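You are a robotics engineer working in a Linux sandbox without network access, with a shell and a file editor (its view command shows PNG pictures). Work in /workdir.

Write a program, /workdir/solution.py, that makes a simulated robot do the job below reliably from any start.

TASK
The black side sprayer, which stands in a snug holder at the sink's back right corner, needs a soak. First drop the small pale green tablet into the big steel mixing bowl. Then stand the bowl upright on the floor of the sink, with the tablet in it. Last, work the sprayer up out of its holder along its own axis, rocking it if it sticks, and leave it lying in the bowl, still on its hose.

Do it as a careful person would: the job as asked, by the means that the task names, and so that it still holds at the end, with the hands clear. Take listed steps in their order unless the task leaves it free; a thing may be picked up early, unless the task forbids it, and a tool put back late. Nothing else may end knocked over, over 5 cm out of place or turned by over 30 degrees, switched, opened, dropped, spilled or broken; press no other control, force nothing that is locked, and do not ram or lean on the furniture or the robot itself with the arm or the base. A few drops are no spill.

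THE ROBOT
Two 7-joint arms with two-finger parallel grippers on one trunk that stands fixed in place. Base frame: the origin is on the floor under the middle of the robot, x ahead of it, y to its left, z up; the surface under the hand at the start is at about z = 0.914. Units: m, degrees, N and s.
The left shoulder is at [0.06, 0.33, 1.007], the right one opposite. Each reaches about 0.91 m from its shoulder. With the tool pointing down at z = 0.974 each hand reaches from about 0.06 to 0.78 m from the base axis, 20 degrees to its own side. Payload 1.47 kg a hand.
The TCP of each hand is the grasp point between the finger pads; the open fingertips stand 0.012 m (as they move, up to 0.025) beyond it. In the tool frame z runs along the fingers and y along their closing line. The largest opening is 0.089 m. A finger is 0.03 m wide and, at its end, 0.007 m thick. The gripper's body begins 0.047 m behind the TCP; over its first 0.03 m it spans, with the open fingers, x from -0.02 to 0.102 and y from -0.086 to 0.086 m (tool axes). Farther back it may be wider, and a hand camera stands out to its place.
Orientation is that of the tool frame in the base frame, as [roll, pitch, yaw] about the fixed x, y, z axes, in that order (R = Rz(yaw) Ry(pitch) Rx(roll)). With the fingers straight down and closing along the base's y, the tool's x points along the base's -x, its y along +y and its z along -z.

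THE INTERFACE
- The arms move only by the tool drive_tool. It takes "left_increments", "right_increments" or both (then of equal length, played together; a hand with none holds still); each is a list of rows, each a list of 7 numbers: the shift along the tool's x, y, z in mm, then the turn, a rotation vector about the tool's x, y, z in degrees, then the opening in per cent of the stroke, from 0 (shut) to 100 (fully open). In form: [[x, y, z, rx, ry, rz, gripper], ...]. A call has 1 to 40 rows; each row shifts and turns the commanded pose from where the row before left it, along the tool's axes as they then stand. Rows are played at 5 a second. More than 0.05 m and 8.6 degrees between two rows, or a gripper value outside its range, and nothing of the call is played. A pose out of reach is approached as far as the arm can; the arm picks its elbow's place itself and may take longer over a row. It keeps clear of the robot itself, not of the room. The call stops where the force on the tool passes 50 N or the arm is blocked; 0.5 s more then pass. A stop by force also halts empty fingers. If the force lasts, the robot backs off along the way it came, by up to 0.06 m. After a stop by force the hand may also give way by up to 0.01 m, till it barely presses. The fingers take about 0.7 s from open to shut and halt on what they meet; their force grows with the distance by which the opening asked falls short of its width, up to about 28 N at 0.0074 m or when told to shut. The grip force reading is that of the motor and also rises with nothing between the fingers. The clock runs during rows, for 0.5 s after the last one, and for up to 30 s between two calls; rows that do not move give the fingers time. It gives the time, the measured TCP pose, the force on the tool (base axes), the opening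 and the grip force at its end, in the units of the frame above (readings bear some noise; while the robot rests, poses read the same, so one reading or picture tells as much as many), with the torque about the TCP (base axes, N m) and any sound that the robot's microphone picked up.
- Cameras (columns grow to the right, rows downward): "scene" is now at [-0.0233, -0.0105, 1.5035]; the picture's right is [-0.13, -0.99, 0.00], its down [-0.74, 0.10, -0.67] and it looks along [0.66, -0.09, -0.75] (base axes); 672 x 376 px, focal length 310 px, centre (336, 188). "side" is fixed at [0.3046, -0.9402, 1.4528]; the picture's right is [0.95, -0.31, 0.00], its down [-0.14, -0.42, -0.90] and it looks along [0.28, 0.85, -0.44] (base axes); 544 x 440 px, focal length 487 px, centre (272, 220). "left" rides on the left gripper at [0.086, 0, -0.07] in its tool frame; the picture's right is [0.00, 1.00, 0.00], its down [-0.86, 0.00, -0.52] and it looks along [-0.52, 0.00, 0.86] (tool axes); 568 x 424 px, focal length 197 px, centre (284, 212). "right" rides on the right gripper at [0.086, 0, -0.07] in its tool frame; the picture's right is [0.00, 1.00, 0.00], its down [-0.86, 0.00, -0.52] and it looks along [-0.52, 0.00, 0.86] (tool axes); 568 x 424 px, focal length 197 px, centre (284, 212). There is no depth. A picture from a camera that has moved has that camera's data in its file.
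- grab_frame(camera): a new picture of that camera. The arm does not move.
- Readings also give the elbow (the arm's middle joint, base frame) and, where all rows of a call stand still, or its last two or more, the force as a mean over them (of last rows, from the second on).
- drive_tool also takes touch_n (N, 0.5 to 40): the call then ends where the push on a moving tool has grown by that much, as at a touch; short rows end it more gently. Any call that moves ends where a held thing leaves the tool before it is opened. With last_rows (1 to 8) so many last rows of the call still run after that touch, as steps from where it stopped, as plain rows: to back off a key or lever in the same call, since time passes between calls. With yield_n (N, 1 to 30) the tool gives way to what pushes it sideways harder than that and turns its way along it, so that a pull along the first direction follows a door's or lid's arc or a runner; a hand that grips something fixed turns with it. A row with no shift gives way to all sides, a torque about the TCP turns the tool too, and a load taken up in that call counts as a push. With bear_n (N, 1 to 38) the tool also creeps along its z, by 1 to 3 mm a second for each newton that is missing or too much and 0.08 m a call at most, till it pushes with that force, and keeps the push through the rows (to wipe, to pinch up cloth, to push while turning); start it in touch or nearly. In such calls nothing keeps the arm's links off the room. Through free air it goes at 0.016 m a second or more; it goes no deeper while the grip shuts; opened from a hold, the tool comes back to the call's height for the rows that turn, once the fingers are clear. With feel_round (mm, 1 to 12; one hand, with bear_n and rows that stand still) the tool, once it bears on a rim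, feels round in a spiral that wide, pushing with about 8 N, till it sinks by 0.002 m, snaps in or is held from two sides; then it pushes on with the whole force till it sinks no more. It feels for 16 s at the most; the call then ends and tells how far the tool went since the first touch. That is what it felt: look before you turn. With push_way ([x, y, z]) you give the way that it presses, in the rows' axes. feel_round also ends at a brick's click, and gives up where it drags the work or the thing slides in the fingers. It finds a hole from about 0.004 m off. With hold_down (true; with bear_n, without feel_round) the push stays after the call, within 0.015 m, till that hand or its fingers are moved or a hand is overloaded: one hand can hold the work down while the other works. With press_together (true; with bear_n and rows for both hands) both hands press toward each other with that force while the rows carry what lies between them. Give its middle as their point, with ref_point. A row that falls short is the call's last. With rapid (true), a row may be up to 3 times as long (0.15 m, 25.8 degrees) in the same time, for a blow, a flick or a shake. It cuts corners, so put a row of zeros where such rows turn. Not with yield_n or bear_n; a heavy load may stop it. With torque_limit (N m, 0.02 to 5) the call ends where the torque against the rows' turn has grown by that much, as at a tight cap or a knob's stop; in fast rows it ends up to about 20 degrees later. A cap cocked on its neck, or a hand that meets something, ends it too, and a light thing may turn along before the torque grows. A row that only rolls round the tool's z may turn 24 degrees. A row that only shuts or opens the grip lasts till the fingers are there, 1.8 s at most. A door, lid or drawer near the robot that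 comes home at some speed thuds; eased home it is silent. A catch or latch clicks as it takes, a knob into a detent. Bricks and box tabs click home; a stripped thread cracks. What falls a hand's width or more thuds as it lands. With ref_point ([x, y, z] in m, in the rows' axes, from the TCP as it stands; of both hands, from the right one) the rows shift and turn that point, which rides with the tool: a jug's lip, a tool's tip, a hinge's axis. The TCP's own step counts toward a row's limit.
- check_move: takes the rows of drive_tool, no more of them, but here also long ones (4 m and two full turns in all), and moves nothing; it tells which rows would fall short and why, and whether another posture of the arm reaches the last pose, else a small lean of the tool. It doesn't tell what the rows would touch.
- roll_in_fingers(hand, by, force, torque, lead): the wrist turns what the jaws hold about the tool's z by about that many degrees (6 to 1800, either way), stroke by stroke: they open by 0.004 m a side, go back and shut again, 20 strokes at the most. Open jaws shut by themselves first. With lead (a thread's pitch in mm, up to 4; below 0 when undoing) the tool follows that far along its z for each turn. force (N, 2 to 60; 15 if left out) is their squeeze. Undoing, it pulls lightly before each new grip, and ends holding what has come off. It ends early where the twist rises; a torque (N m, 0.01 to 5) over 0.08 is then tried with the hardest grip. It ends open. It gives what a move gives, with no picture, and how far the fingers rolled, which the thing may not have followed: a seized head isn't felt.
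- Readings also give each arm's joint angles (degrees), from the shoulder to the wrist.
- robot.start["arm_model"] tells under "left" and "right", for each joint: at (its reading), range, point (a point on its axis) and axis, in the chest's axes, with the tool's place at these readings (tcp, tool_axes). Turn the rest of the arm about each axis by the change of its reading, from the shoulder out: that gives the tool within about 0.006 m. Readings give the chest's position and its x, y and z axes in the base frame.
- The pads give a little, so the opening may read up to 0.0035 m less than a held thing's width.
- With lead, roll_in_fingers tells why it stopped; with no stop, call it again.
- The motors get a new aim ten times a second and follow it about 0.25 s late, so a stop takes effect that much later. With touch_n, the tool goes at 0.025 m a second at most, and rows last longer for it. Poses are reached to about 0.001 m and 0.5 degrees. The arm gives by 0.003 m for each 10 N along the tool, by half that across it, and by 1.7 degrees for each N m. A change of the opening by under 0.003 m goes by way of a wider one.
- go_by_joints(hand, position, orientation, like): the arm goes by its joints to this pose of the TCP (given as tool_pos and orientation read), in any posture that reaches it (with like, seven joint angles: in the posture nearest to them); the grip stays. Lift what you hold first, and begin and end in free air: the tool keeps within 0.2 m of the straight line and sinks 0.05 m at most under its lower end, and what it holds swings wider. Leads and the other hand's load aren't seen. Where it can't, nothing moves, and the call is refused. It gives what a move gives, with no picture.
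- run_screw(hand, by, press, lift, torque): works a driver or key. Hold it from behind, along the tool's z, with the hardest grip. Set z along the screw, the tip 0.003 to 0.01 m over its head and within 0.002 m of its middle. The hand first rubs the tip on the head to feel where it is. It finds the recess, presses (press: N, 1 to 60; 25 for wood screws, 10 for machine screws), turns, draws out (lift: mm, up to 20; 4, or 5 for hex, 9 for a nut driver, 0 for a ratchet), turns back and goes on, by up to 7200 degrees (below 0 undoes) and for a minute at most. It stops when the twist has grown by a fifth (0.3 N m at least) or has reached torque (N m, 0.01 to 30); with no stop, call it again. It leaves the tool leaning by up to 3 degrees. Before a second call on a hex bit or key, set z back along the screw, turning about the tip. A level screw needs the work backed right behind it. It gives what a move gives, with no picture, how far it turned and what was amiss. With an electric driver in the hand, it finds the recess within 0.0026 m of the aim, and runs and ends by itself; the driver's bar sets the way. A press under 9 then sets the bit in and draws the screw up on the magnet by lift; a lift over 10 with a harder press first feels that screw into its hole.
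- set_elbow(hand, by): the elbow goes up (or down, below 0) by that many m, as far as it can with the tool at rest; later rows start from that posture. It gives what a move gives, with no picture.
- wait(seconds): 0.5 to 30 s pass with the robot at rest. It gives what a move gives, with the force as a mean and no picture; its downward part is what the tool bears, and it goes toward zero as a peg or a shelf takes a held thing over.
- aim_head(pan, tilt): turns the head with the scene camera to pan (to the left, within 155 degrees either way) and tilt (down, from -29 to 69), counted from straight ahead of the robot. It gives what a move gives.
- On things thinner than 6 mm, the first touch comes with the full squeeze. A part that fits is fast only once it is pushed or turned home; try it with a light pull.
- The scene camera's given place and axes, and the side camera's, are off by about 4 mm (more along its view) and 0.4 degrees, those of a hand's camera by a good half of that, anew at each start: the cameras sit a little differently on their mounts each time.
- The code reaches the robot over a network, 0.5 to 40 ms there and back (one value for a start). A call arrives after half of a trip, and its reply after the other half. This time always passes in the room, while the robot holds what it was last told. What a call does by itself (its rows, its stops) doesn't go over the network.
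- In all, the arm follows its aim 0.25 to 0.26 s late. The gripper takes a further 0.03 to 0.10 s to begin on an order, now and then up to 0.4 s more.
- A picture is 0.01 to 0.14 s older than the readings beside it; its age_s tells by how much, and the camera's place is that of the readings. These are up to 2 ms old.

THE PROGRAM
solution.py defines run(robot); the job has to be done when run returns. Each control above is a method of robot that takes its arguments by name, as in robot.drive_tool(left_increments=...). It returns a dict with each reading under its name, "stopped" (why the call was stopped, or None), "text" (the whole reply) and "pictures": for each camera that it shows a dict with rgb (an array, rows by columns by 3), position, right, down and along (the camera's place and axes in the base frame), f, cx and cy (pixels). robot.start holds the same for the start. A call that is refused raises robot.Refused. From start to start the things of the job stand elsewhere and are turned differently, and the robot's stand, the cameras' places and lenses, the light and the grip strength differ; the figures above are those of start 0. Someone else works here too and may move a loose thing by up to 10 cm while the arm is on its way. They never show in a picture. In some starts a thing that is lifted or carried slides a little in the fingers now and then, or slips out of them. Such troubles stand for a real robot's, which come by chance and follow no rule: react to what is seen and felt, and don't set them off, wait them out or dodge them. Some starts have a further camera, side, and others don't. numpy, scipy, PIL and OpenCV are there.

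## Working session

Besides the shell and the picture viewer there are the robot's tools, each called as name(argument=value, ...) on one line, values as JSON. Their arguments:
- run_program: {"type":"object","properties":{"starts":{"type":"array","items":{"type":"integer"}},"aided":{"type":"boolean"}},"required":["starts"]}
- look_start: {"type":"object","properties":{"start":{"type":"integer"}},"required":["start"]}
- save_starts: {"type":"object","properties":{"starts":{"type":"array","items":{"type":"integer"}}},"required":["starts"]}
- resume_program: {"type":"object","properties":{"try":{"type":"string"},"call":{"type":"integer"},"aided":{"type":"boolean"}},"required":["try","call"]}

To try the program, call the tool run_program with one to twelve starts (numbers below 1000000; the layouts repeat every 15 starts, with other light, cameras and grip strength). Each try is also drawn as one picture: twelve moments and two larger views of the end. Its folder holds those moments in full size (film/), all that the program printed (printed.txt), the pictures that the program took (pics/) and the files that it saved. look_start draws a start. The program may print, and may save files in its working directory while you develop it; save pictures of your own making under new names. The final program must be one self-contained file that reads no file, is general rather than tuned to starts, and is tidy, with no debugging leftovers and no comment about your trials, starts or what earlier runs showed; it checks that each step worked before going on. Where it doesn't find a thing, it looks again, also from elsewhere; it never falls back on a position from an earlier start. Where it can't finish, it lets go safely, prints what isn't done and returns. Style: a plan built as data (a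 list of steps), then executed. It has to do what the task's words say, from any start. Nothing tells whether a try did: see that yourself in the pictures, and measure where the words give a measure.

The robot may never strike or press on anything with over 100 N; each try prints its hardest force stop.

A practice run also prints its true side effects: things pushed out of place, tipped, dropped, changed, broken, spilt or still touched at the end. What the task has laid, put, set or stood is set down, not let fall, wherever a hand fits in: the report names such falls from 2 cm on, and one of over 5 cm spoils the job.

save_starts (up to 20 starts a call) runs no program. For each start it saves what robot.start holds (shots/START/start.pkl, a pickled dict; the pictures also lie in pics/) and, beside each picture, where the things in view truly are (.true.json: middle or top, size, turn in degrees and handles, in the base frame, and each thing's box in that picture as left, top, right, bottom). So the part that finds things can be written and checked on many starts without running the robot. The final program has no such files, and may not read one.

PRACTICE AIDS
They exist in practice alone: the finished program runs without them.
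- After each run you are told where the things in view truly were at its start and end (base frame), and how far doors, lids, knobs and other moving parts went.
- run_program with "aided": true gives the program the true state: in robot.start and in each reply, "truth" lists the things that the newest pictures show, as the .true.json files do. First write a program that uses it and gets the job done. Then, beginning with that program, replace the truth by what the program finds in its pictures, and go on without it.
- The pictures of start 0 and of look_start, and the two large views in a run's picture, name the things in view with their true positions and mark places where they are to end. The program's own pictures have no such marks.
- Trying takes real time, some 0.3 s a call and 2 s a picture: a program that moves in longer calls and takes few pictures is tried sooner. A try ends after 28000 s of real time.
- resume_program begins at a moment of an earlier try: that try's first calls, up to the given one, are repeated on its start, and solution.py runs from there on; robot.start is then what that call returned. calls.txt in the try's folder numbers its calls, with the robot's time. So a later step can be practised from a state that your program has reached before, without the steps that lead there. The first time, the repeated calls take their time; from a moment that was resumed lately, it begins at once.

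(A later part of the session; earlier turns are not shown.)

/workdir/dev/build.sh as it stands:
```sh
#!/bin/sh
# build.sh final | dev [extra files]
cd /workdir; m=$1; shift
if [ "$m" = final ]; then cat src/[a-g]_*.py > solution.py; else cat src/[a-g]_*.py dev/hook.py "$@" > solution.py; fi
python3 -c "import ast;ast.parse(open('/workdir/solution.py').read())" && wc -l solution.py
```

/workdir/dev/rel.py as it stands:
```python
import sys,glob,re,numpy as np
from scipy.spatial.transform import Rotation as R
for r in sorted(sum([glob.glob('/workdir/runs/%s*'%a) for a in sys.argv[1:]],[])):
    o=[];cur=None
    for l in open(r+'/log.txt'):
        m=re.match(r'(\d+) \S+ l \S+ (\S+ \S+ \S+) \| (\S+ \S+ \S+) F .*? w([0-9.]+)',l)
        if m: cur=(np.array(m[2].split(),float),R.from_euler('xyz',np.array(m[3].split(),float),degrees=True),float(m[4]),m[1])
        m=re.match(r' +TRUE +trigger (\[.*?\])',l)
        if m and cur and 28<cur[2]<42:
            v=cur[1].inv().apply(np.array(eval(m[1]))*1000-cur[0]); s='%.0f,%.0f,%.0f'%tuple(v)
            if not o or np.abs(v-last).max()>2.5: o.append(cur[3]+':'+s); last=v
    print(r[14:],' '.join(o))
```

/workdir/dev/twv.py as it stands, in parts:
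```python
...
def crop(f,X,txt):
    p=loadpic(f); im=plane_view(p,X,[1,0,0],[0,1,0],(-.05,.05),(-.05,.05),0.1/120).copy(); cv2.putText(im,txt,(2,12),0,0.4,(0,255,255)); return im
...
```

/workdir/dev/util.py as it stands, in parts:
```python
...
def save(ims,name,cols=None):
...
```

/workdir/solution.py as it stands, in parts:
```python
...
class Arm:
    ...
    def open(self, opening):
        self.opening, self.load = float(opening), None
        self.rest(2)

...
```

run_program(starts=[5,18,14,103,107,119,120,3], aided=true)

```text
start 5: the program ran to its end; ended at 190 s after 103 calls; force stops 0; side effects: none; picture: runs/048_start5/film.png
truly, at the start (base frame, m): dishwasher tablet middle [0.477, -0.645, 0.921], turned 20.0 degrees; steel mixing bowl middle [0.62, -0.125, 0.976], turned -178.0 degrees; sink top [0.64, 0.4, 0.695], turned -90.0 degrees; side sprayer middle [0.917, 0.089, 0.999], turned -90.0 degrees
truly, at the end (base frame, m): dishwasher tablet middle [0.657, 0.43, 0.706], turned 72.0 degrees; steel mixing bowl middle [0.618, 0.446, 0.757], turned 159.0 degrees; sink top [0.64, 0.4, 0.695], turned -90.0 degrees; side sprayer middle [0.627, 0.415, 0.757], turned 58.0 degrees
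truly, parts that move: sprayer trigger slides from 0 (shut) to 5 (open) mm: -0 at the start, -0 to -0 on the way, -0 at the end; dishwasher power button slides from 0 (shut) to 3 (open) mm: -0 at the start, -0 to -0 on the way, -0 at the end; dishwasher start button slides from 0 (shut) to 3 (open) mm: -0 at the start, -0 to -0 on the way, -0 at the end; cloth drawer slides from 0 (shut) to 380 (open) mm: 0 at the start, 0 to 0 on the way, 0 at the end; tap lever turns from 0 (shut) to 56 (open) degrees: 0 at the start, 0 to 0 on the way, 0 at the end; tap temperature dial turns from 0 (shut) to 75 (open) degrees: 0 at the start, 0 to 0 on the way, 0 at the end; right sink door turns from 0 (shut) to 120 (open) degrees: 0 at the start, 0 to 0 on the way, 0 at the end; soap pump slides from 0 (shut) to 14 (open) mm: -0 at the start, -0 to -0 on the way, -0 at the end
The sprayer lies in the bowl in the sink, with the tablet.

start 18: the program ran to its end; ended at 190 s after 103 calls; force stops 0; side effects: none; picture: runs/048_start18/film.png
truly, at the start (base frame, m): dishwasher tablet middle [0.292, -0.349, 0.921], turned 48.0 degrees; steel mixing bowl middle [0.558, -0.216, 0.976], turned -8.0 degrees; sink top [0.49, 0.55, 0.695], turned -90.0 degrees; side sprayer middle [0.768, 0.239, 0.999], turned -90.0 degrees; sprayer trigger middle [0.731, 0.231, 1.032], slid to -0.0 (shut 0.0, open 0.005)
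truly, at the end (base frame, m): dishwasher tablet middle [0.488, 0.574, 0.706], turned 84.0 degrees; steel mixing bowl middle [0.464, 0.581, 0.757], turned -17.0 degrees; sink top [0.49, 0.55, 0.695], turned -90.0 degrees; side sprayer middle [0.486, 0.551, 0.758], turned 58.0 degrees; sponge middle [0.385, -0.64, 0.93]
truly, parts that move: sprayer trigger slides from 0 (shut) to 5 (open) mm: -0 at the start, -0 to -0 on the way, -0 at the end; dishwasher power button slides from 0 (shut) to 3 (open) mm: -0 at the start, -0 to -0 on the way, -0 at the end; tap lever turns from 0 (shut) to 56 (open) degrees: 0 at the start, 0 to 0 on the way, 0 at the end; tap temperature dial turns from 0 (shut) to 75 (open) degrees: 0 at the start, 0 to 0 on the way, 0 at the end; right sink door turns from 0 (shut) to 120 (open) degrees: 0 at the start, 0 to 0 on the way, 0 at the end; soap pump slides from 0 (shut) to 14 (open) mm: -0 at the start, -0 to -0 on the way, -0 at the end
The sprayer lies in the bowl in the sink, with the tablet.

start 14: the program ran to its end; ended at 221 s after 123 calls; force stops 0; side effects: none; picture: runs/048_start14/film.png
truly, at the start (base frame, m): dishwasher tablet middle [0.473, -0.449, 0.921], turned 94.0 degrees; steel mixing bowl middle [0.547, -0.177, 0.976], turned 127.0 degrees; sink top [0.59, 0.4, 0.695], turned -90.0 degrees; side sprayer middle [0.867, 0.089, 0.999], turned -90.0 degrees
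truly, at the end (base frame, m): dishwasher tablet middle [0.585, 0.43, 0.706], turned 90.0 degrees; steel mixing bowl middle [0.557, 0.437, 0.757], turned 115.0 degrees; sink top [0.59, 0.4, 0.695], turned -90.0 degrees; side sprayer middle [0.565, 0.406, 0.757], turned 62.0 degrees
truly, parts that move: sprayer trigger slides from 0 (shut) to 5 (open) mm: -0 at the start, -0 to -0 on the way, -0 at the end; tap lever turns from 0 (shut) to 56 (open) degrees: 0 at the start, 0 to 0 on the way, 0 at the end; tap temperature dial turns from 0 (shut) to 75 (open) degrees: 0 at the start, 0 to 0 on the way, 0 at the end; right sink door turns from 0 (shut) to 120 (open) degrees: 0 at the start, 0 to 0 on the way, 0 at the end; soap pump slides from 0 (shut) to 14 (open) mm: -0 at the start, -0 to -0 on the way, -0 at the end
Setback: the bowl did not hang well in the fingers
The sprayer lies in the bowl in the sink, with the tablet.

start 103: the program ran to its end; ended at 185 s after 101 calls; force stops 0; side effects: none; picture: runs/048_start103/film.png
truly, at the start (base frame, m): dishwasher tablet middle [0.377, -0.365, 0.921], turned -137.0 degrees; steel mixing bowl middle [0.596, -0.212, 0.976], turned 79.0 degrees; sink top [0.49, 0.35, 0.695], turned -90.0 degrees; side sprayer middle [0.767, 0.039, 0.999], turned -90.0 degrees
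truly, at the end (base frame, m): dishwasher tablet middle [0.495, 0.377, 0.706], turned -83.0 degrees; steel mixing bowl middle [0.465, 0.386, 0.757], turned 72.0 degrees; sink top [0.49, 0.35, 0.695], turned -90.0 degrees; side sprayer middle [0.481, 0.356, 0.757], turned 64.0 degrees
truly, parts that move: sprayer trigger slides from 0 (shut) to 5 (open) mm: -0 at the start, -0 to -0 on the way, -0 at the end; tap lever turns from 0 (shut) to 56 (open) degrees: 0 at the start, 0 to 0 on the way, 0 at the end; tap temperature dial turns from 0 (shut) to 75 (open) degrees: 0 at the start, 0 to 0 on the way, 0 at the end; right sink door turns from 0 (shut) to 120 (open) degrees: 0 at the start, 0 to 0 on the way, 0 at the end; soap pump slides from 0 (shut) to 14 (open) mm: -0 at the start, -0 to -0 on the way, -0 at the end
The sprayer lies in the bowl in the sink, with the tablet.

start 107: the program ran to its end; ended at 184 s after 99 calls; force stops 0; side effects: none; picture: runs/048_start107/film.png
truly, at the start (base frame, m): dishwasher tablet middle [0.441, -0.655, 0.921], turned 69.0 degrees; steel mixing bowl middle [0.637, -0.218, 0.976], turned 140.0 degrees; sink top [0.59, 0.35, 0.695], turned -90.0 degrees; side sprayer middle [0.867, 0.039, 0.999], turned -90.0 degrees
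truly, at the end (base frame, m): dishwasher tablet middle [0.582, 0.389, 0.706], turned 93.0 degrees; steel mixing bowl middle [0.56, 0.392, 0.757], turned 133.0 degrees; sink top [0.59, 0.35, 0.695], turned -90.0 degrees; side sprayer middle [0.574, 0.372, 0.756], turned 62.0 degrees
truly, parts that move: sprayer trigger slides from 0 (shut) to 5 (open) mm: -0 at the start, -0 to -0 on the way, -0 at the end; dishwasher start button slides from 0 (shut) to 3 (open) mm: -0 at the start, -0 to -0 on the way, -0 at the end; dishwasher power button slides from 0 (shut) to 3 (open) mm: -0 at the start, -0 to -0 on the way, -0 at the end; tap lever turns from 0 (shut) to 56 (open) degrees: 0 at the start, 0 to 0 on the way, 0 at the end; tap temperature dial turns from 0 (shut) to 75 (open) degrees: 0 at the start, 0 to 0 on the way, 0 at the end; right sink door turns from 0 (shut) to 120 (open) degrees: 0 at the start, 0 to 0 on the way, 0 at the end; soap pump slides from 0 (shut) to 14 (open) mm: -0 at the start, -0 to -0 on the way, -0 at the end
The sprayer lies in the bowl in the sink, with the tablet.

start 119: the program ran to its end; ended at 186 s after 102 calls; force stops 0; side effects: none; picture: runs/048_start119/film.png
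truly, at the start (base frame, m): dishwasher tablet middle [0.473, -0.449, 0.921], turned 94.0 degrees; steel mixing bowl middle [0.547, -0.177, 0.976], turned 127.0 degrees; sink top [0.59, 0.4, 0.695], turned -90.0 degrees; side sprayer middle [0.867, 0.089, 0.999], turned -90.0 degrees
truly, at the end (base frame, m): dishwasher tablet middle [0.583, 0.438, 0.706], turned 96.0 degrees; steel mixing bowl middle [0.56, 0.437, 0.757], turned 116.0 degrees; sink top [0.59, 0.4, 0.695], turned -90.0 degrees; side sprayer middle [0.573, 0.411, 0.757], turned 63.0 degrees
truly, parts that move: sprayer trigger slides from 0 (shut) to 5 (open) mm: -0 at the start, -0 to -0 on the way, -0 at the end; dishwasher power button slides from 0 (shut) to 3 (open) mm: -0 at the start, -0 to -0 on the way, -0 at the end; dishwasher start button slides from 0 (shut) to 3 (open) mm: -0 at the start, -0 to -0 on the way, -0 at the end; tap lever turns from 0 (shut) to 56 (open) degrees: 0 at the start, 0 to 0 on the way, 0 at the end; tap temperature dial turns from 0 (shut) to 75 (open) degrees: 0 at the start, 0 to 0 on the way, 0 at the end; right sink door turns from 0 (shut) to 120 (open) degrees: 0 at the start, 0 to 0 on the way, 0 at the end; soap pump slides from 0 (shut) to 14 (open) mm: -0 at the start, -0 to -0 on the way, -0 at the end
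The sprayer lies in the bowl in the sink, with the tablet.

start 120: the program ran to its end; ended at 183 s after 101 calls; force stops 0; side effects: none; picture: runs/048_start120/film.png
truly, at the start (base frame, m): dishwasher tablet middle [0.602, -0.494, 0.921], turned -158.0 degrees; steel mixing bowl middle [0.554, -0.243, 0.976], turned -42.0 degrees; sink top [0.64, 0.45, 0.695], turned -90.0 degrees; side sprayer middle [0.917, 0.139, 0.999], turned -90.0 degrees
truly, at the end (base frame, m): dishwasher tablet middle [0.641, 0.483, 0.706], turned -173.0 degrees; steel mixing bowl middle [0.619, 0.48, 0.757], turned -44.0 degrees; side sprayer middle [0.633, 0.458, 0.756], turned 65.0 degrees
truly, parts that move: dishwasher start button slides from 0 (shut) to 3 (open) mm: -0 at the start, -0 to -0 on the way, -0 at the end; sprayer trigger slides from 0 (shut) to 5 (open) mm: -0 at the start, -0 to -0 on the way, -0 at the end; tap lever turns from 0 (shut) to 56 (open) degrees: 0 at the start, 0 to 0 on the way, 0 at the end; tap temperature dial turns from 0 (shut) to 75 (open) degrees: 0 at the start, 0 to 0 on the way, 0 at the end; right sink door turns from 0 (shut) to 120 (open) degrees: 0 at the start, 0 to 0 on the way, 0 at the end; soap pump slides from 0 (shut) to 14 (open) mm: -0 at the start, -0 to -0 on the way, -0 at the end
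The sprayer lies in the bowl in the sink, with the tablet.

start 3: the program ran to its end; ended at 185 s after 100 calls; force stops 0; side effects: none; picture: runs/048_start3/film.png
truly, at the start (base frame, m): dishwasher tablet middle [0.292, -0.349, 0.921], turned 48.0 degrees; steel mixing bowl middle [0.558, -0.216, 0.976], turned -8.0 degrees; sink top [0.49, 0.55, 0.695], turned -90.0 degrees; side sprayer middle [0.768, 0.239, 0.999], turned -90.0 degrees
truly, at the end (base frame, m): dishwasher tablet middle [0.49, 0.586, 0.706], turned 91.0 degrees; steel mixing bowl middle [0.464, 0.584, 0.757], turned -15.0 degrees; side sprayer middle [0.48, 0.56, 0.757], turned 64.0 degrees; sponge middle [0.385, -0.64, 0.93]
truly, parts that move: dishwasher power button slides from 0 (shut) to 3 (open) mm: -0 at the start, -0 to -0 on the way, -0 at the end; sprayer trigger slides from 0 (shut) to 5 (open) mm: -0 at the start, -0 to -0 on the way, -0 at the end; tap lever turns from 0 (shut) to 56 (open) degrees: 0 at the start, 0 to 0 on the way, 0 at the end; tap temperature dial turns from 0 (shut) to 75 (open) degrees: 0 at the start, 0 to 0 on the way, 0 at the end; right sink door turns from 0 (shut) to 120 (open) degrees: 0 at the start, 0 to 0 on the way, 0 at the end; soap pump slides from 0 (shut) to 14 (open) mm: -0 at the start, -0 to -0 on the way, -0 at the end
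The sprayer lies in the bowl in the sink, with the tablet.
```

```bash
cd /workdir && python3 dev/rel.py 048; python3 dev/trouble.py 048; sh dev/build.sh final && cp solution.py keep/solution_final.py
```

```text
048_start103 73:-32,1,-26
048_start107 73:-31,-1,-32 81:-28,1,-33 84:-25,2,-34 90:-30,3,-32
048_start119 75:-31,-1,-26 80:-27,-0,-28 82:-24,-0,-30 87:-27,1,-29 90:-32,2,-26
048_start120 73:-32,0,-30 80:-29,-1,-33 90:-32,0,-31
048_start14 93:-32,0,-28
048_start18 73:-34,-1,-24 97:-37,-0,-22
048_start3 73:-32,0,-23
048_start5 73:-34,-0,-24 80:-31,-2,-26 97:-33,-3,-22
048_start103 tablet slid 3 @31; ng bowl slid 18 @50; ng bowl slid 8 @55
048_start107 tablet slid 3 @31
048_start119 sprayer slid 4 @80
048_start120 ng bowl slid 6 @51
048_start14 ng bowl slid 23 @50; ng bowl slid 22 @51
048_start5 ng bowl slid 16 @52
1053 solution.py
```

run_program(starts=[134,135,136,137,138,139,140,141,142,143])

```text
start 134: the program ran to its end; ended at 185 s after 100 calls; force stops 0; side effects: none; picture: runs/049_start134/film.png
truly, at the start (base frame, m): dishwasher tablet middle [0.473, -0.449, 0.921], turned 94.0 degrees; steel mixing bowl middle [0.547, -0.177, 0.976], turned 128.0 degrees; sink top [0.59, 0.4, 0.695], turned -90.0 degrees; side sprayer middle [0.867, 0.089, 0.999], turned -90.0 degrees
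truly, at the end (base frame, m): dishwasher tablet middle [0.579, 0.44, 0.706], turned 97.0 degrees; steel mixing bowl middle [0.556, 0.441, 0.757], turned 116.0 degrees; sink top [0.59, 0.4, 0.695], turned -90.0 degrees; side sprayer middle [0.571, 0.42, 0.756], turned 63.0 degrees
truly, parts that move: sprayer trigger slides from 0 (shut) to 5 (open) mm: -0 at the start, -0 to -0 on the way, -0 at the end; dishwasher power button slides from 0 (shut) to 3 (open) mm: -0 at the start, -0 to -0 on the way, -0 at the end; tap lever turns from 0 (shut) to 56 (open) degrees: 0 at the start, 0 to 0 on the way, 0 at the end; tap temperature dial turns from 0 (shut) to 75 (open) degrees: 0 at the start, 0 to 0 on the way, 0 at the end; right sink door turns from 0 (shut) to 120 (open) degrees: 0 at the start, 0 to 0 on the way, 0 at the end; soap pump slides from 0 (shut) to 14 (open) mm: -0 at the start, -0 to -0 on the way, -0 at the end
Step: find the sink and the bowl
Step: drop the tablet into the bowl
Step: stand the bowl in the sink
Step: lay the sprayer in the bowl
Step: take the hands clear
The sprayer lies in the bowl in the sink, with the tablet.

start 135: the program ran to its end; ended at 182 s after 100 calls; force stops 0; side effects: none; picture: runs/049_start135/film.png
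truly, at the start (base frame, m): dishwasher tablet middle [0.602, -0.494, 0.921], turned -158.0 degrees; steel mixing bowl middle [0.554, -0.243, 0.976], turned -42.0 degrees; sink top [0.64, 0.45, 0.695], turned -90.0 degrees; side sprayer middle [0.917, 0.139, 0.999], turned -90.0 degrees
truly, at the end (base frame, m): dishwasher tablet middle [0.639, 0.487, 0.706], turned -171.0 degrees; steel mixing bowl middle [0.62, 0.484, 0.757], turned -45.0 degrees; sink top [0.64, 0.45, 0.695], turned -90.0 degrees; side sprayer middle [0.635, 0.459, 0.757], turned 64.0 degrees
truly, parts that move: dishwasher power button slides from 0 (shut) to 3 (open) mm: -0 at the start, -0 to -0 on the way, -0 at the end; sprayer trigger slides from 0 (shut) to 5 (open) mm: -0 at the start, -0 to -0 on the way, -0 at the end; tap lever turns from 0 (shut) to 56 (open) degrees: 0 at the start, 0 to 0 on the way, 0 at the end; tap temperature dial turns from 0 (shut) to 75 (open) degrees: 0 at the start, 0 to 0 on the way, 0 at the end; right sink door turns from 0 (shut) to 120 (open) degrees: 0 at the start, 0 to 0 on the way, 0 at the end; soap pump slides from 0 (shut) to 14 (open) mm: -0 at the start, -0 to -0 on the way, -0 at the end
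Step: find the sink and the bowl
Step: drop the tablet into the bowl
Step: stand the bowl in the sink
Step: lay the sprayer in the bowl
Step: take the hands clear
The sprayer lies in the bowl in the sink, with the tablet.

start 136: the program ran to its end; ended at 186 s after 102 calls; force stops 0; side effects: none; picture: runs/049_start136/film.png
truly, at the start (base frame, m): dishwasher tablet middle [0.369, -0.507, 0.921], turned 42.0 degrees; steel mixing bowl middle [0.555, -0.159, 0.976], turned -42.0 degrees; sink top [0.49, 0.45, 0.695], turned -90.0 degrees; side sprayer middle [0.767, 0.139, 0.999], turned -90.0 degrees; arrow card middle [0.735, -0.138, 1.402], turned 180.0 degrees
truly, at the end (base frame, m): dishwasher tablet middle [0.497, 0.505, 0.706], turned 107.0 degrees; steel mixing bowl middle [0.472, 0.492, 0.757], turned -45.0 degrees; sink top [0.49, 0.45, 0.695], turned -90.0 degrees; side sprayer middle [0.483, 0.468, 0.756], turned 63.0 degrees; sponge middle [0.385, -0.74, 0.93]
truly, parts that move: sprayer trigger slides from 0 (shut) to 5 (open) mm: -0 at the start, -0 to -0 on the way, -0 at the end; tap lever turns from 0 (shut) to 56 (open) degrees: 0 at the start, 0 to 0 on the way, 0 at the end; tap temperature dial turns from 0 (shut) to 75 (open) degrees: 0 at the start, 0 to 0 on the way, 0 at the end; right sink door turns from 0 (shut) to 120 (open) degrees: 0 at the start, 0 to 0 on the way, 0 at the end; soap pump slides from 0 (shut) to 14 (open) mm: -0 at the start, -0 to -0 on the way, -0 at the end
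Step: find the sink and the bowl
Step: drop the tablet into the bowl
Step: stand the bowl in the sink
Step: lay the sprayer in the bowl
Step: take the hands clear
The sprayer lies in the bowl in the sink, with the tablet.

start 137: the program ran to its end; ended at 188 s after 103 calls; force stops 0; side effects: none; picture: runs/049_start137/film.png
truly, at the start (base frame, m): dishwasher tablet middle [0.441, -0.655, 0.921], turned 69.0 degrees; steel mixing bowl middle [0.637, -0.218, 0.976], turned 140.0 degrees; sink top [0.59, 0.35, 0.695], turned -90.0 degrees; side sprayer middle [0.867, 0.039, 0.999], turned -90.0 degrees
truly, at the end (base frame, m): dishwasher tablet middle [0.592, 0.395, 0.706], turned 92.0 degrees; steel mixing bowl middle [0.567, 0.39, 0.757], turned 129.0 degrees; sink top [0.59, 0.35, 0.695], turned -90.0 degrees; side sprayer middle [0.578, 0.365, 0.757], turned 61.0 degrees
truly, parts that move: sprayer trigger slides from 0 (shut) to 5 (open) mm: -0 at the start, -0 to -0 on the way, -0 at the end; dishwasher start button slides from 0 (shut) to 3 (open) mm: -0 at the start, -0 to -0 on the way, -0 at the end; tap lever turns from 0 (shut) to 56 (open) degrees: 0 at the start, 0 to 0 on the way, 0 at the end; tap temperature dial turns from 0 (shut) to 75 (open) degrees: 0 at the start, 0 to 0 on the way, 0 at the end; right sink door turns from 0 (shut) to 120 (open) degrees: 0 at the start, 0 to 0 on the way, 0 at the end; soap pump slides from 0 (shut) to 14 (open) mm: -0 at the start, -0 to -0 on the way, -0 at the end
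Step: find the sink and the bowl
Step: drop the tablet into the bowl
Step: stand the bowl in the sink
Step: lay the sprayer in the bowl
Step: take the hands clear
The sprayer lies in the bowl in the sink, with the tablet.

start 138: the program ran to its end; ended at 186 s after 103 calls; force stops 0; side effects: none; picture: runs/049_start138/film.png
truly, at the start (base frame, m): dishwasher tablet middle [0.292, -0.349, 0.921], turned 48.0 degrees; steel mixing bowl middle [0.558, -0.216, 0.976], turned -8.0 degrees; sink top [0.49, 0.55, 0.695], turned -90.0 degrees; side sprayer middle [0.768, 0.239, 0.999], turned -90.0 degrees; arrow card middle [0.735, -0.038, 1.402], turned 180.0 degrees
truly, at the end (base frame, m): dishwasher tablet middle [0.485, 0.594, 0.706], turned 94.0 degrees; steel mixing bowl middle [0.465, 0.593, 0.757], turned -17.0 degrees; sink top [0.49, 0.55, 0.695], turned -90.0 degrees; side sprayer middle [0.477, 0.566, 0.757], turned 59.0 degrees; sponge middle [0.385, -0.64, 0.93]
truly, parts that move: sprayer trigger slides from 0 (shut) to 5 (open) mm: -0 at the start, -0 to -0 on the way, -0 at the end; tap lever turns from 0 (shut) to 56 (open) degrees: 0 at the start, 0 to 0 on the way, 0 at the end; tap temperature dial turns from 0 (shut) to 75 (open) degrees: 0 at the start, 0 to 0 on the way, 0 at the end; right sink door turns from 0 (shut) to 120 (open) degrees: 0 at the start, 0 to 0 on the way, 0 at the end; soap pump slides from 0 (shut) to 14 (open) mm: -0 at the start, -0 to -0 on the way, -0 at the end
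Step: find the sink and the bowl
Step: drop the tablet into the bowl
Step: stand the bowl in the sink
Step: lay the sprayer in the bowl
Step: take the hands clear
The sprayer lies in the bowl in the sink, with the tablet.

start 139: the program ran to its end; ended at 212 s after 116 calls; force stops 0; side effects: none; picture: runs/049_start139/film.png
truly, at the start (base frame, m): dishwasher tablet middle [0.391, -0.514, 0.921], turned 120.0 degrees; steel mixing bowl middle [0.605, -0.297, 0.976], turned -100.0 degrees; sink top [0.64, 0.5, 0.695], turned -90.0 degrees; side sprayer middle [0.918, 0.189, 0.999], turned -90.0 degrees
truly, at the end (base frame, m): dishwasher tablet middle [0.638, 0.528, 0.706], turned 176.0 degrees; steel mixing bowl middle [0.618, 0.539, 0.757], turned -99.0 degrees; sink top [0.64, 0.5, 0.695], turned -90.0 degrees; side sprayer middle [0.624, 0.513, 0.756], turned 60.0 degrees
truly, parts that move: cloth drawer slides from 0 (shut) to 380 (open) mm: 0 at the start, 0 to 0 on the way, 0 at the end; dishwasher power button slides from 0 (shut) to 3 (open) mm: -0 at the start, -0 to -0 on the way, -0 at the end; sprayer trigger slides from 0 (shut) to 5 (open) mm: -0 at the start, -0 to -0 on the way, -0 at the end; tap lever turns from 0 (shut) to 56 (open) degrees: 0 at the start, 0 to 0 on the way, 0 at the end; tap temperature dial turns from 0 (shut) to 75 (open) degrees: 0 at the start, 0 to 0 on the way, 0 at the end; right sink door turns from 0 (shut) to 120 (open) degrees: 0 at the start, 0 to 0 on the way, 0 at the end; soap pump slides from 0 (shut) to 14 (open) mm: -0 at the start, -0 to -0 on the way, -0 at the end
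Step: find the sink and the bowl
Step: drop the tablet into the bowl
Step: stand the bowl in the sink
Step: lay the sprayer in the bowl
Step: take the hands clear
The sprayer lies in the bowl in the sink, with the tablet.

start 140: the program ran to its end; ended at 188 s after 102 calls; force stops 0; side effects: none; picture: runs/049_start140/film.png
truly, at the start (base frame, m): dishwasher tablet middle [0.477, -0.645, 0.921], turned 20.0 degrees; steel mixing bowl middle [0.62, -0.125, 0.976], turned -178.0 degrees; sink top [0.64, 0.4, 0.695], turned -90.0 degrees; side sprayer middle [0.917, 0.089, 0.999], turned -90.0 degrees
truly, at the end (base frame, m): dishwasher tablet middle [0.614, 0.441, 0.706], turned 92.0 degrees; steel mixing bowl middle [0.584, 0.449, 0.757], turned 165.0 degrees; sink top [0.64, 0.4, 0.695], turned -90.0 degrees; side sprayer middle [0.592, 0.424, 0.756], turned 62.0 degrees
truly, parts that move: sprayer trigger slides from 0 (shut) to 5 (open) mm: -0 at the start, -0 to -0 on the way, -0 at the end; cloth drawer slides from 0 (shut) to 380 (open) mm: 0 at the start, 0 to 0 on the way, 0 at the end; tap lever turns from 0 (shut) to 56 (open) degrees: 0 at the start, 0 to 0 on the way, 0 at the end; tap temperature dial turns from 0 (shut) to 75 (open) degrees: 0 at the start, 0 to 0 on the way, 0 at the end; right sink door turns from 0 (shut) to 120 (open) degrees: 0 at the start, 0 to 0 on the way, 0 at the end; soap pump slides from 0 (shut) to 14 (open) mm: -0 at the start, -0 to -0 on the way, -0 at the end
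Step: find the sink and the bowl
Step: drop the tablet into the bowl
Step: stand the bowl in the sink
Step: lay the sprayer in the bowl
Step: take the hands clear
The sprayer lies in the bowl in the sink, with the tablet.

start 141: the program ran to its end; ended at 212 s after 115 calls; force stops 0; side effects: none; picture: runs/049_start141/film.png
truly, at the start (base frame, m): dishwasher tablet middle [0.415, -0.583, 0.921], turned -49.0 degrees; steel mixing bowl middle [0.722, -0.254, 0.976], turned -36.0 degrees; sink top [0.64, 0.45, 0.695], turned -90.0 degrees; side sprayer middle [0.917, 0.139, 0.999], turned -90.0 degrees
truly, at the end (base frame, m): dishwasher tablet middle [0.631, 0.481, 0.706], turned -4.0 degrees; steel mixing bowl middle [0.614, 0.487, 0.757], turned -42.0 degrees; sink top [0.64, 0.45, 0.695], turned -90.0 degrees; side sprayer middle [0.624, 0.461, 0.756], turned 62.0 degrees
truly, parts that move: sprayer trigger slides from 0 (shut) to 5 (open) mm: -0 at the start, -0 to -0 on the way, -0 at the end; dishwasher start button slides from 0 (shut) to 3 (open) mm: -0 at the start, -0 to -0 on the way, -0 at the end; cloth drawer slides from 0 (shut) to 380 (open) mm: 0 at the start, 0 to 0 on the way, 0 at the end; dishwasher power button slides from 0 (shut) to 3 (open) mm: -0 at the start, -0 to -0 on the way, -0 at the end; tap lever turns from 0 (shut) to 56 (open) degrees: 0 at the start, 0 to 0 on the way, 0 at the end; tap temperature dial turns from 0 (shut) to 75 (open) degrees: 0 at the start, 0 to 0 on the way, 0 at the end; right sink door turns from 0 (shut) to 120 (open) degrees: 0 at the start, 0 to 0 on the way, 0 at the end; soap pump slides from 0 (shut) to 14 (open) mm: -0 at the start, -0 to -0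 on the way, -0 at the end
Step: find the sink and the bowl
Step: drop the tablet into the bowl
Step: stand the bowl in the sink
Step: lay the sprayer in the bowl
Step: take the hands clear
The sprayer lies in the bowl in the sink, with the tablet.

start 142: the program ran to its end; ended at 194 s after 102 calls; force stops 0; side effects: none; picture: runs/049_start142/film.png
truly, at the start (base frame, m): dishwasher tablet middle [0.434, -0.382, 0.921], turned 168.0 degrees; steel mixing bowl middle [0.48, -0.19, 0.976], turned -168.0 degrees; sink top [0.64, 0.35, 0.695], turned -90.0 degrees; side sprayer middle [0.917, 0.039, 0.999], turned -90.0 degrees
truly, at the end (base frame, m): dishwasher tablet middle [0.647, 0.377, 0.706], turned -77.0 degrees; steel mixing bowl middle [0.616, 0.379, 0.757], turned -174.0 degrees; sink top [0.64, 0.35, 0.695], turned -90.0 degrees; side sprayer middle [0.629, 0.346, 0.758], turned 63.0 degrees
truly, parts that move: sprayer trigger slides from 0 (shut) to 5 (open) mm: -0 at the start, -0 to -0 on the way, -0 at the end; tap lever turns from 0 (shut) to 56 (open) degrees: 0 at the start, 0 to 0 on the way, 0 at the end; tap temperature dial turns from 0 (shut) to 75 (open) degrees: 0 at the start, 0 to 0 on the way, 0 at the end; right sink door turns from 0 (shut) to 120 (open) degrees: 0 at the start, 0 to 0 on the way, 0 at the end; soap pump slides from 0 (shut) to 14 (open) mm: -0 at the start, -0 to -0 on the way, -0 at the end
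Step: find the sink and the bowl
Step: drop the tablet into the bowl
Step: stand the bowl in the sink
Step: lay the sprayer in the bowl
Step: take the hands clear
The sprayer lies in the bowl in the sink, with the tablet.

start 143: the program ran to its end; ended at 183 s after 99 calls; force stops 0; side effects: none; picture: runs/049_start143/film.png
truly, at the start (base frame, m): dishwasher tablet middle [0.513, -0.635, 0.921], turned 174.0 degrees; steel mixing bowl middle [0.51, -0.141, 0.976], turned -3.0 degrees; sink top [0.59, 0.4, 0.695], turned -90.0 degrees; side sprayer middle [0.867, 0.089, 0.999], turned -90.0 degrees
truly, at the end (base frame, m): dishwasher tablet middle [0.591, 0.44, 0.706], turned -169.0 degrees; steel mixing bowl middle [0.564, 0.435, 0.757], turned -14.0 degrees; sink top [0.59, 0.4, 0.695], turned -90.0 degrees; side sprayer middle [0.576, 0.412, 0.757], turned 62.0 degrees
truly, parts that move: sprayer trigger slides from 0 (shut) to 5 (open) mm: -0 at the start, -0 to -0 on the way, -0 at the end; tap lever turns from 0 (shut) to 56 (open) degrees: 0 at the start, 0 to 0 on the way, 0 at the end; tap temperature dial turns from 0 (shut) to 75 (open) degrees: 0 at the start, 0 to 0 on the way, 0 at the end; right sink door turns from 0 (shut) to 120 (open) degrees: 0 at the start, 0 to 0 on the way, 0 at the end; soap pump slides from 0 (shut) to 14 (open) mm: -0 at the start, -0 to -0 on the way, -0 at the end
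Step: find the sink and the bowl
Step: drop the tablet into the bowl
Step: stand the bowl in the sink
Step: lay the sprayer in the bowl
Step: take the hands clear
The sprayer lies in the bowl in the sink, with the tablet.
```

run_program(starts=[144,145,146,147,148,149,150,151,152,153])

```text
start 144: the program ran to its end; ended at 215 s after 116 calls; force stops 0; side effects: none; picture: runs/050_start144/film.png
truly, at the start (base frame, m): dishwasher tablet middle [0.379, -0.392, 0.921], turned -157.0 degrees; steel mixing bowl middle [0.632, -0.31, 0.976], turned -13.0 degrees; sink top [0.59, 0.45, 0.695], turned -90.0 degrees; side sprayer middle [0.867, 0.139, 0.999], turned -90.0 degrees
truly, at the end (base frame, m): dishwasher tablet middle [0.584, 0.498, 0.706], turned -168.0 degrees; steel mixing bowl middle [0.558, 0.488, 0.757], turned -4.0 degrees; sink top [0.59, 0.45, 0.695], turned -90.0 degrees; side sprayer middle [0.576, 0.461, 0.758], turned 64.0 degrees; sponge middle [0.485, -0.74, 0.93]
truly, parts that move: sprayer trigger slides from 0 (shut) to 5 (open) mm: -0 at the start, -0 to -0 on the way, -0 at the end; tap lever turns from 0 (shut) to 56 (open) degrees: 0 at the start, 0 to 0 on the way, 0 at the end; tap temperature dial turns from 0 (shut) to 75 (open) degrees: 0 at the start, 0 to 0 on the way, 0 at the end; right sink door turns from 0 (shut) to 120 (open) degrees: 0 at the start, 0 to 0 on the way, 0 at the end; soap pump slides from 0 (shut) to 14 (open) mm: -0 at the start, -0 to -0 on the way, -0 at the end
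Step: find the sink and the bowl
Step: drop the tablet into the bowl
Step: stand the bowl in the sink
Step: lay the sprayer in the bowl
Step: take the hands clear
The sprayer lies in the bowl in the sink, with the tablet.

start 145: the program ran to its end; ended at 190 s after 103 calls; force stops 0; side effects: none; picture: runs/050_start145/film.png
truly, at the start (base frame, m): dishwasher tablet middle [0.676, -0.563, 0.921], turned -157.0 degrees; steel mixing bowl middle [0.514, -0.169, 0.976], turned 71.0 degrees; sink top [0.64, 0.4, 0.695], turned -90.0 degrees; side sprayer middle [0.917, 0.089, 0.999], turned -90.0 degrees
truly, at the end (base frame, m): dishwasher tablet middle [0.628, 0.445, 0.706], turned -165.0 degrees; steel mixing bowl middle [0.606, 0.441, 0.757], turned 64.0 degrees; sink top [0.64, 0.4, 0.695], turned -90.0 degrees; side sprayer middle [0.615, 0.405, 0.758], turned 62.0 degrees
truly, parts that move: dishwasher power button slides from 0 (shut) to 3 (open) mm: -0 at the start, -0 to -0 on the way, -0 at the end; sprayer trigger slides from 0 (shut) to 5 (open) mm: -0 at the start, -0 to -0 on the way, -0 at the end; tap lever turns from 0 (shut) to 56 (open) degrees: 0 at the start, 0 to 0 on the way, 0 at the end; tap temperature dial turns from 0 (shut) to 75 (open) degrees: 0 at the start, 0 to 0 on the way, 0 at the end; right sink door turns from 0 (shut) to 120 (open) degrees: 0 at the start, 0 to 0 on the way, 0 at the end; soap pump slides from 0 (shut) to 14 (open) mm: -0 at the start, -0 to -0 on the way, -0 at the end
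Step: find the sink and the bowl
Step: drop the tablet into the bowl
Step: stand the bowl in the sink
Step: lay the sprayer in the bowl
Step: take the hands clear
The sprayer lies in the bowl in the sink, with the tablet.

start 146: the program ran to its end; ended at 211 s after 114 calls; force stops 0; side effects: none; picture: runs/050_start146/film.png
truly, at the start (base frame, m): dishwasher tablet middle [0.604, -0.566, 0.921], turned 164.0 degrees; steel mixing bowl middle [0.752, -0.236, 0.976], turned -131.0 degrees; sink top [0.64, 0.4, 0.695], turned -90.0 degrees; side sprayer middle [0.917, 0.089, 0.999], turned -90.0 degrees
truly, at the end (base frame, m): dishwasher tablet middle [0.644, 0.448, 0.706], turned -167.0 degrees; steel mixing bowl middle [0.617, 0.437, 0.757], turned -126.0 degrees; sink top [0.64, 0.4, 0.695], turned -90.0 degrees; side sprayer middle [0.628, 0.408, 0.756], turned 64.0 degrees
truly, parts that move: sprayer trigger slides from 0 (shut) to 5 (open) mm: -0 at the start, -0 to -0 on the way, -0 at the end; dishwasher start button slides from 0 (shut) to 3 (open) mm: -0 at the start, -0 to -0 on the way, -0 at the end; tap lever turns from 0 (shut) to 56 (open) degrees: 0 at the start, 0 to 0 on the way, 0 at the end; tap temperature dial turns from 0 (shut) to 75 (open) degrees: 0 at the start, 0 to 0 on the way, 0 at the end; right sink door turns from 0 (shut) to 120 (open) degrees: 0 at the start, 0 to 0 on the way, 0 at the end; soap pump slides from 0 (shut) to 14 (open) mm: -0 at the start, -0 to -0 on the way, -0 at the end
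Step: find the sink and the bowl
Step: drop the tablet into the bowl
Step: stand the bowl in the sink
Step: lay the sprayer in the bowl
Step: take the hands clear
The sprayer lies in the bowl in the sink, with the tablet.

start 147: the program ran to its end; ended at 215 s after 116 calls; force stops 0; side effects: none; picture: runs/050_start147/film.png
truly, at the start (base frame, m): dishwasher tablet middle [0.394, -0.583, 0.921], turned 158.0 degrees; steel mixing bowl middle [0.624, -0.272, 0.976], turned 7.0 degrees; sink top [0.64, 0.35, 0.695], turned -90.0 degrees; side sprayer middle [0.917, 0.039, 0.999], turned -90.0 degrees
truly, at the end (base frame, m): dishwasher tablet middle [0.654, 0.384, 0.706], turned -178.0 degrees; steel mixing bowl middle [0.628, 0.392, 0.757], turned 5.0 degrees; sink top [0.64, 0.35, 0.695], turned -90.0 degrees; side sprayer middle [0.635, 0.354, 0.758], turned 57.0 degrees
truly, parts that move: sprayer trigger slides from 0 (shut) to 5 (open) mm: -0 at the start, -0 to -0 on the way, -0 at the end; dishwasher power button slides from 0 (shut) to 3 (open) mm: -0 at the start, -0 to -0 on the way, -0 at the end; tap lever turns from 0 (shut) to 56 (open) degrees: 0 at the start, 0 to 0 on the way, 0 at the end; tap temperature dial turns from 0 (shut) to 75 (open) degrees: 0 at the start, 0 to 0 on the way, 0 at the end; right sink door turns from 0 (shut) to 120 (open) degrees: 0 at the start, 0 to 0 on the way, 0 at the end; soap pump slides from 0 (shut) to 14 (open) mm: -0 at the start, -0 to -0 on the way, -0 at the end
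Step: find the sink and the bowl
Step: drop the tablet into the bowl
Step: stand the bowl in the sink
Step: lay the sprayer in the bowl
Step: take the hands clear
The sprayer lies in the bowl in the sink, with the tablet.

start 148: the program ran to its end; ended at 184 s after 102 calls; force stops 0; side effects: none; picture: runs/050_start148/film.png
truly, at the start (base frame, m): dishwasher tablet middle [0.377, -0.365, 0.921], turned -137.0 degrees; steel mixing bowl middle [0.596, -0.212, 0.976], turned 79.0 degrees; sink top [0.49, 0.35, 0.695], turned -90.0 degrees; side sprayer middle [0.767, 0.039, 0.999], turned -90.0 degrees
truly, at the end (base frame, m): dishwasher tablet middle [0.456, 0.401, 0.706], turned -76.0 degrees; steel mixing bowl middle [0.436, 0.399, 0.757], turned 74.0 degrees; sink top [0.49, 0.35, 0.695], turned -90.0 degrees; side sprayer middle [0.443, 0.378, 0.755], turned 62.0 degrees
truly, parts that move: sprayer trigger slides from 0 (shut) to 5 (open) mm: -0 at the start, -0 to -0 on the way, -0 at the end; dishwasher start button slides from 0 (shut) to 3 (open) mm: -0 at the start, -0 to -0 on the way, -0 at the end; tap lever turns from 0 (shut) to 56 (open) degrees: 0 at the start, 0 to 0 on the way, 0 at the end; tap temperature dial turns from 0 (shut) to 75 (open) degrees: 0 at the start, 0 to 0 on the way, 0 at the end; right sink door turns from 0 (shut) to 120 (open) degrees: 0 at the start, 0 to 0 on the way, 0 at the end; soap pump slides from 0 (shut) to 14 (open) mm: -0 at the start, -0 to -0 on the way, -0 at the end
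Step: find the sink and the bowl
Step: drop the tablet into the bowl
Step: stand the bowl in the sink
Step: lay the sprayer in the bowl
Step: take the hands clear
The sprayer lies in the bowl in the sink, with the tablet.

start 149: the program ran to its end; ended at 186 s after 101 calls; force stops 0; side effects: none; picture: runs/050_start149/film.png
truly, at the start (base frame, m): dishwasher tablet middle [0.473, -0.449, 0.921], turned 94.0 degrees; steel mixing bowl middle [0.547, -0.177, 0.976], turned 127.0 degrees; sink top [0.59, 0.4, 0.695], turned -90.0 degrees; side sprayer middle [0.867, 0.089, 0.999], turned -90.0 degrees
truly, at the end (base frame, m): dishwasher tablet middle [0.588, 0.433, 0.706], turned 98.0 degrees; steel mixing bowl middle [0.565, 0.437, 0.757], turned 116.0 degrees; sink top [0.59, 0.4, 0.695], turned -90.0 degrees; side sprayer middle [0.575, 0.409, 0.756], turned 63.0 degrees
truly, parts that move: sprayer trigger slides from 0 (shut) to 5 (open) mm: -0 at the start, -0 to -0 on the way, -0 at the end; dishwasher power button slides from 0 (shut) to 3 (open) mm: -0 at the start, -0 to -0 on the way, -0 at the end; dishwasher start button slides from 0 (shut) to 3 (open) mm: -0 at the start, -0 to -0 on the way, -0 at the end; tap lever turns from 0 (shut) to 56 (open) degrees: 0 at the start, 0 to 0 on the way, 0 at the end; tap temperature dial turns from 0 (shut) to 75 (open) degrees: 0 at the start, 0 to 0 on the way, 0 at the end; right sink door turns from 0 (shut) to 120 (open) degrees: 0 at the start, 0 to 0 on the way, 0 at the end; soap pump slides from 0 (shut) to 14 (open) mm: -0 at the start, -0 to -0 on the way, -0 at the end
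Step: find the sink and the bowl
Step: drop the tablet into the bowl
Step: stand the bowl in the sink
Step: lay the sprayer in the bowl
Step: take the hands clear
The sprayer lies in the bowl in the sink, with the tablet.

start 150: the program ran to its end; ended at 189 s after 103 calls; force stops 0; side effects: none; picture: runs/050_start150/film.png
truly, at the start (base frame, m): dishwasher tablet middle [0.602, -0.494, 0.921], turned -158.0 degrees; steel mixing bowl middle [0.554, -0.243, 0.976], turned -42.0 degrees; sink top [0.64, 0.45, 0.695], turned -90.0 degrees; side sprayer middle [0.917, 0.139, 0.999], turned -90.0 degrees
truly, at the end (base frame, m): dishwasher tablet middle [0.657, 0.5, 0.706], turned -180.0 degrees; steel mixing bowl middle [0.625, 0.503, 0.757], turned -46.0 degrees; sink top [0.64, 0.45, 0.695], turned -90.0 degrees; side sprayer middle [0.634, 0.47, 0.757], turned 59.0 degrees
truly, parts that move: dishwasher power button slides from 0 (shut) to 3 (open) mm: -0 at the start, -0 to -0 on the way, -0 at the end; dishwasher start button slides from 0 (shut) to 3 (open) mm: -0 at the start, -0 to -0 on the way, -0 at the end; sprayer trigger slides from 0 (shut) to 5 (open) mm: -0 at the start, -0 to -0 on the way, -0 at the end; tap lever turns from 0 (shut) to 56 (open) degrees: 0 at the start, 0 to 0 on the way, 0 at the end; tap temperature dial turns from 0 (shut) to 75 (open) degrees: 0 at the start, 0 to 0 on the way, 0 at the end; right sink door turns from 0 (shut) to 120 (open) degrees: 0 at the start, 0 to 0 on the way, 0 at the end; soap pump slides from 0 (shut) to 14 (open) mm: -0 at the start, -0 to -0 on the way, -0 at the end
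Step: find the sink and the bowl
Step: drop the tablet into the bowl
Step: stand the bowl in the sink
Step: lay the sprayer in the bowl
Step: take the hands clear
The sprayer lies in the bowl in the sink, with the tablet.

start 151: the program ran to its end; ended at 187 s after 103 calls; force stops 0; side effects: none; picture: runs/050_start151/film.png
truly, at the start (base frame, m): dishwasher tablet middle [0.369, -0.507, 0.921], turned 42.0 degrees; steel mixing bowl middle [0.555, -0.159, 0.976], turned -41.0 degrees; sink top [0.49, 0.45, 0.695], turned -90.0 degrees; side sprayer middle [0.767, 0.139, 0.999], turned -90.0 degrees; arrow card middle [0.735, -0.138, 1.402], turned 180.0 degrees
truly, at the end (base frame, m): dishwasher tablet middle [0.494, 0.502, 0.706], turned 107.0 degrees; steel mixing bowl middle [0.467, 0.494, 0.757], turned -47.0 degrees; sink top [0.49, 0.45, 0.695], turned -90.0 degrees; side sprayer middle [0.483, 0.47, 0.757], turned 60.0 degrees; sponge middle [0.385, -0.74, 0.93]
truly, parts that move: sprayer trigger slides from 0 (shut) to 5 (open) mm: -0 at the start, -0 to -0 on the way, -0 at the end; dishwasher power button slides from 0 (shut) to 3 (open) mm: -0 at the start, -0 to -0 on the way, -0 at the end; tap lever turns from 0 (shut) to 56 (open) degrees: 0 at the start, 0 to 0 on the way, 0 at the end; tap temperature dial turns from 0 (shut) to 75 (open) degrees: 0 at the start, 0 to 0 on the way, 0 at the end; right sink door turns from 0 (shut) to 120 (open) degrees: 0 at the start, 0 to 0 on the way, 0 at the end; soap pump slides from 0 (shut) to 14 (open) mm: -0 at the start, -0 to -0 on the way, -0 at the end
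Step: find the sink and the bowl
Step: drop the tablet into the bowl
Step: stand the bowl in the sink
Step: lay the sprayer in the bowl
Step: take the hands clear
The sprayer lies in the bowl in the sink, with the tablet.

start 152: the program ran to its end; ended at 189 s after 103 calls; force stops 0; side effects: none; picture: runs/050_start152/film.png
truly, at the start (base frame, m): dishwasher tablet middle [0.441, -0.655, 0.921], turned 69.0 degrees; steel mixing bowl middle [0.637, -0.218, 0.976], turned 140.0 degrees; sink top [0.59, 0.35, 0.695], turned -90.0 degrees; side sprayer middle [0.867, 0.039, 0.999], turned -90.0 degrees; sprayer trigger middle [0.831, 0.031, 1.032], slid to -0.0 (shut 0.0, open 0.005)
truly, at the end (base frame, m): dishwasher tablet middle [0.586, 0.396, 0.706], turned 90.0 degrees; steel mixing bowl middle [0.568, 0.398, 0.757], turned 132.0 degrees; sink top [0.59, 0.35, 0.695], turned -90.0 degrees; side sprayer middle [0.582, 0.366, 0.758], turned 60.0 degrees
truly, parts that move: sprayer trigger slides from 0 (shut) to 5 (open) mm: -0 at the start, -0 to -0 on the way, -0 at the end; cloth drawer slides from 0 (shut) to 380 (open) mm: 0 at the start, 0 to 0 on the way, 0 at the end; tap lever turns from 0 (shut) to 56 (open) degrees: 0 at the start, 0 to 0 on the way, 0 at the end; tap temperature dial turns from 0 (shut) to 75 (open) degrees: 0 at the start, 0 to 0 on the way, 0 at the end; right sink door turns from 0 (shut) to 120 (open) degrees: 0 at the start, 0 to 0 on the way, 0 at the end; soap pump slides from 0 (shut) to 14 (open) mm: -0 at the start, -0 to -0 on the way, -0 at the end
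Step: find the sink and the bowl
Step: drop the tablet into the bowl
Step: stand the bowl in the sink
Step: lay the sprayer in the bowl
Step: take the hands clear
The sprayer lies in the bowl in the sink, with the tablet.

start 153: the program ran to its end; ended at 187 s after 101 calls; force stops 0; side effects: none; picture: runs/050_start153/film.png
truly, at the start (base frame, m): dishwasher tablet middle [0.292, -0.349, 0.921], turned 48.0 degrees; steel mixing bowl middle [0.558, -0.216, 0.976], turned -8.0 degrees; sink top [0.49, 0.55, 0.695], turned -90.0 degrees; side sprayer middle [0.768, 0.239, 0.999], turned -90.0 degrees; sprayer trigger middle [0.731, 0.231, 1.032], slid to -0.0 (shut 0.0, open 0.005)
truly, at the end (base frame, m): dishwasher tablet middle [0.456, 0.583, 0.706], turned 89.0 degrees; steel mixing bowl middle [0.435, 0.583, 0.757], turned -22.0 degrees; sink top [0.49, 0.55, 0.695], turned -90.0 degrees; side sprayer middle [0.445, 0.558, 0.756], turned 63.0 degrees; sponge middle [0.385, -0.64, 0.93]
truly, parts that move: sprayer trigger slides from 0 (shut) to 5 (open) mm: -0 at the start, -0 to -0 on the way, -0 at the end; tap lever turns from 0 (shut) to 56 (open) degrees: 0 at the start, 0 to 0 on the way, 0 at the end; tap temperature dial turns from 0 (shut) to 75 (open) degrees: 0 at the start, 0 to 0 on the way, 0 at the end; right sink door turns from 0 (shut) to 120 (open) degrees: 0 at the start, 0 to 0 on the way, 0 at the end; soap pump slides from 0 (shut) to 14 (open) mm: -0 at the start, -0 to -0 on the way, -0 at the end
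Step: find the sink and the bowl
Step: drop the tablet into the bowl
Step: stand the bowl in the sink
Step: lay the sprayer in the bowl
Step: take the hands clear
The sprayer lies in the bowl in the sink, with the tablet.
```

```bash
cd /workdir && cmp solution.py runs/050_start153/solution.py && cmp solution.py runs/049_start134/solution.py && echo same-as-tested; grep -l Setback runs/049_*/printed.txt runs/050_*/printed.txt | wc -l; python3 - <<'E'
from PIL import Image, ImageDraw
import glob
im=Image.new('RGB',(5*260,4*214))
for i,r in enumerate(sorted(glob.glob('runs/049_*')+glob.glob('runs/050_*'))):
    a=Image.open(sorted(glob.glob(r+'/pics/*_left.png'))[-1]).convert('RGB'); w,h=a.size
    t=a.crop((w//2-130,25,w//2+130,239)); ImageDraw.Draw(t).text((4,4),r[-3:],fill='yellow')
    im.paste(t,((i%5)*260,(i//5)*214))
im.save('/tmp/ends50.png')
E
```

```text
same-as-tested
0
```

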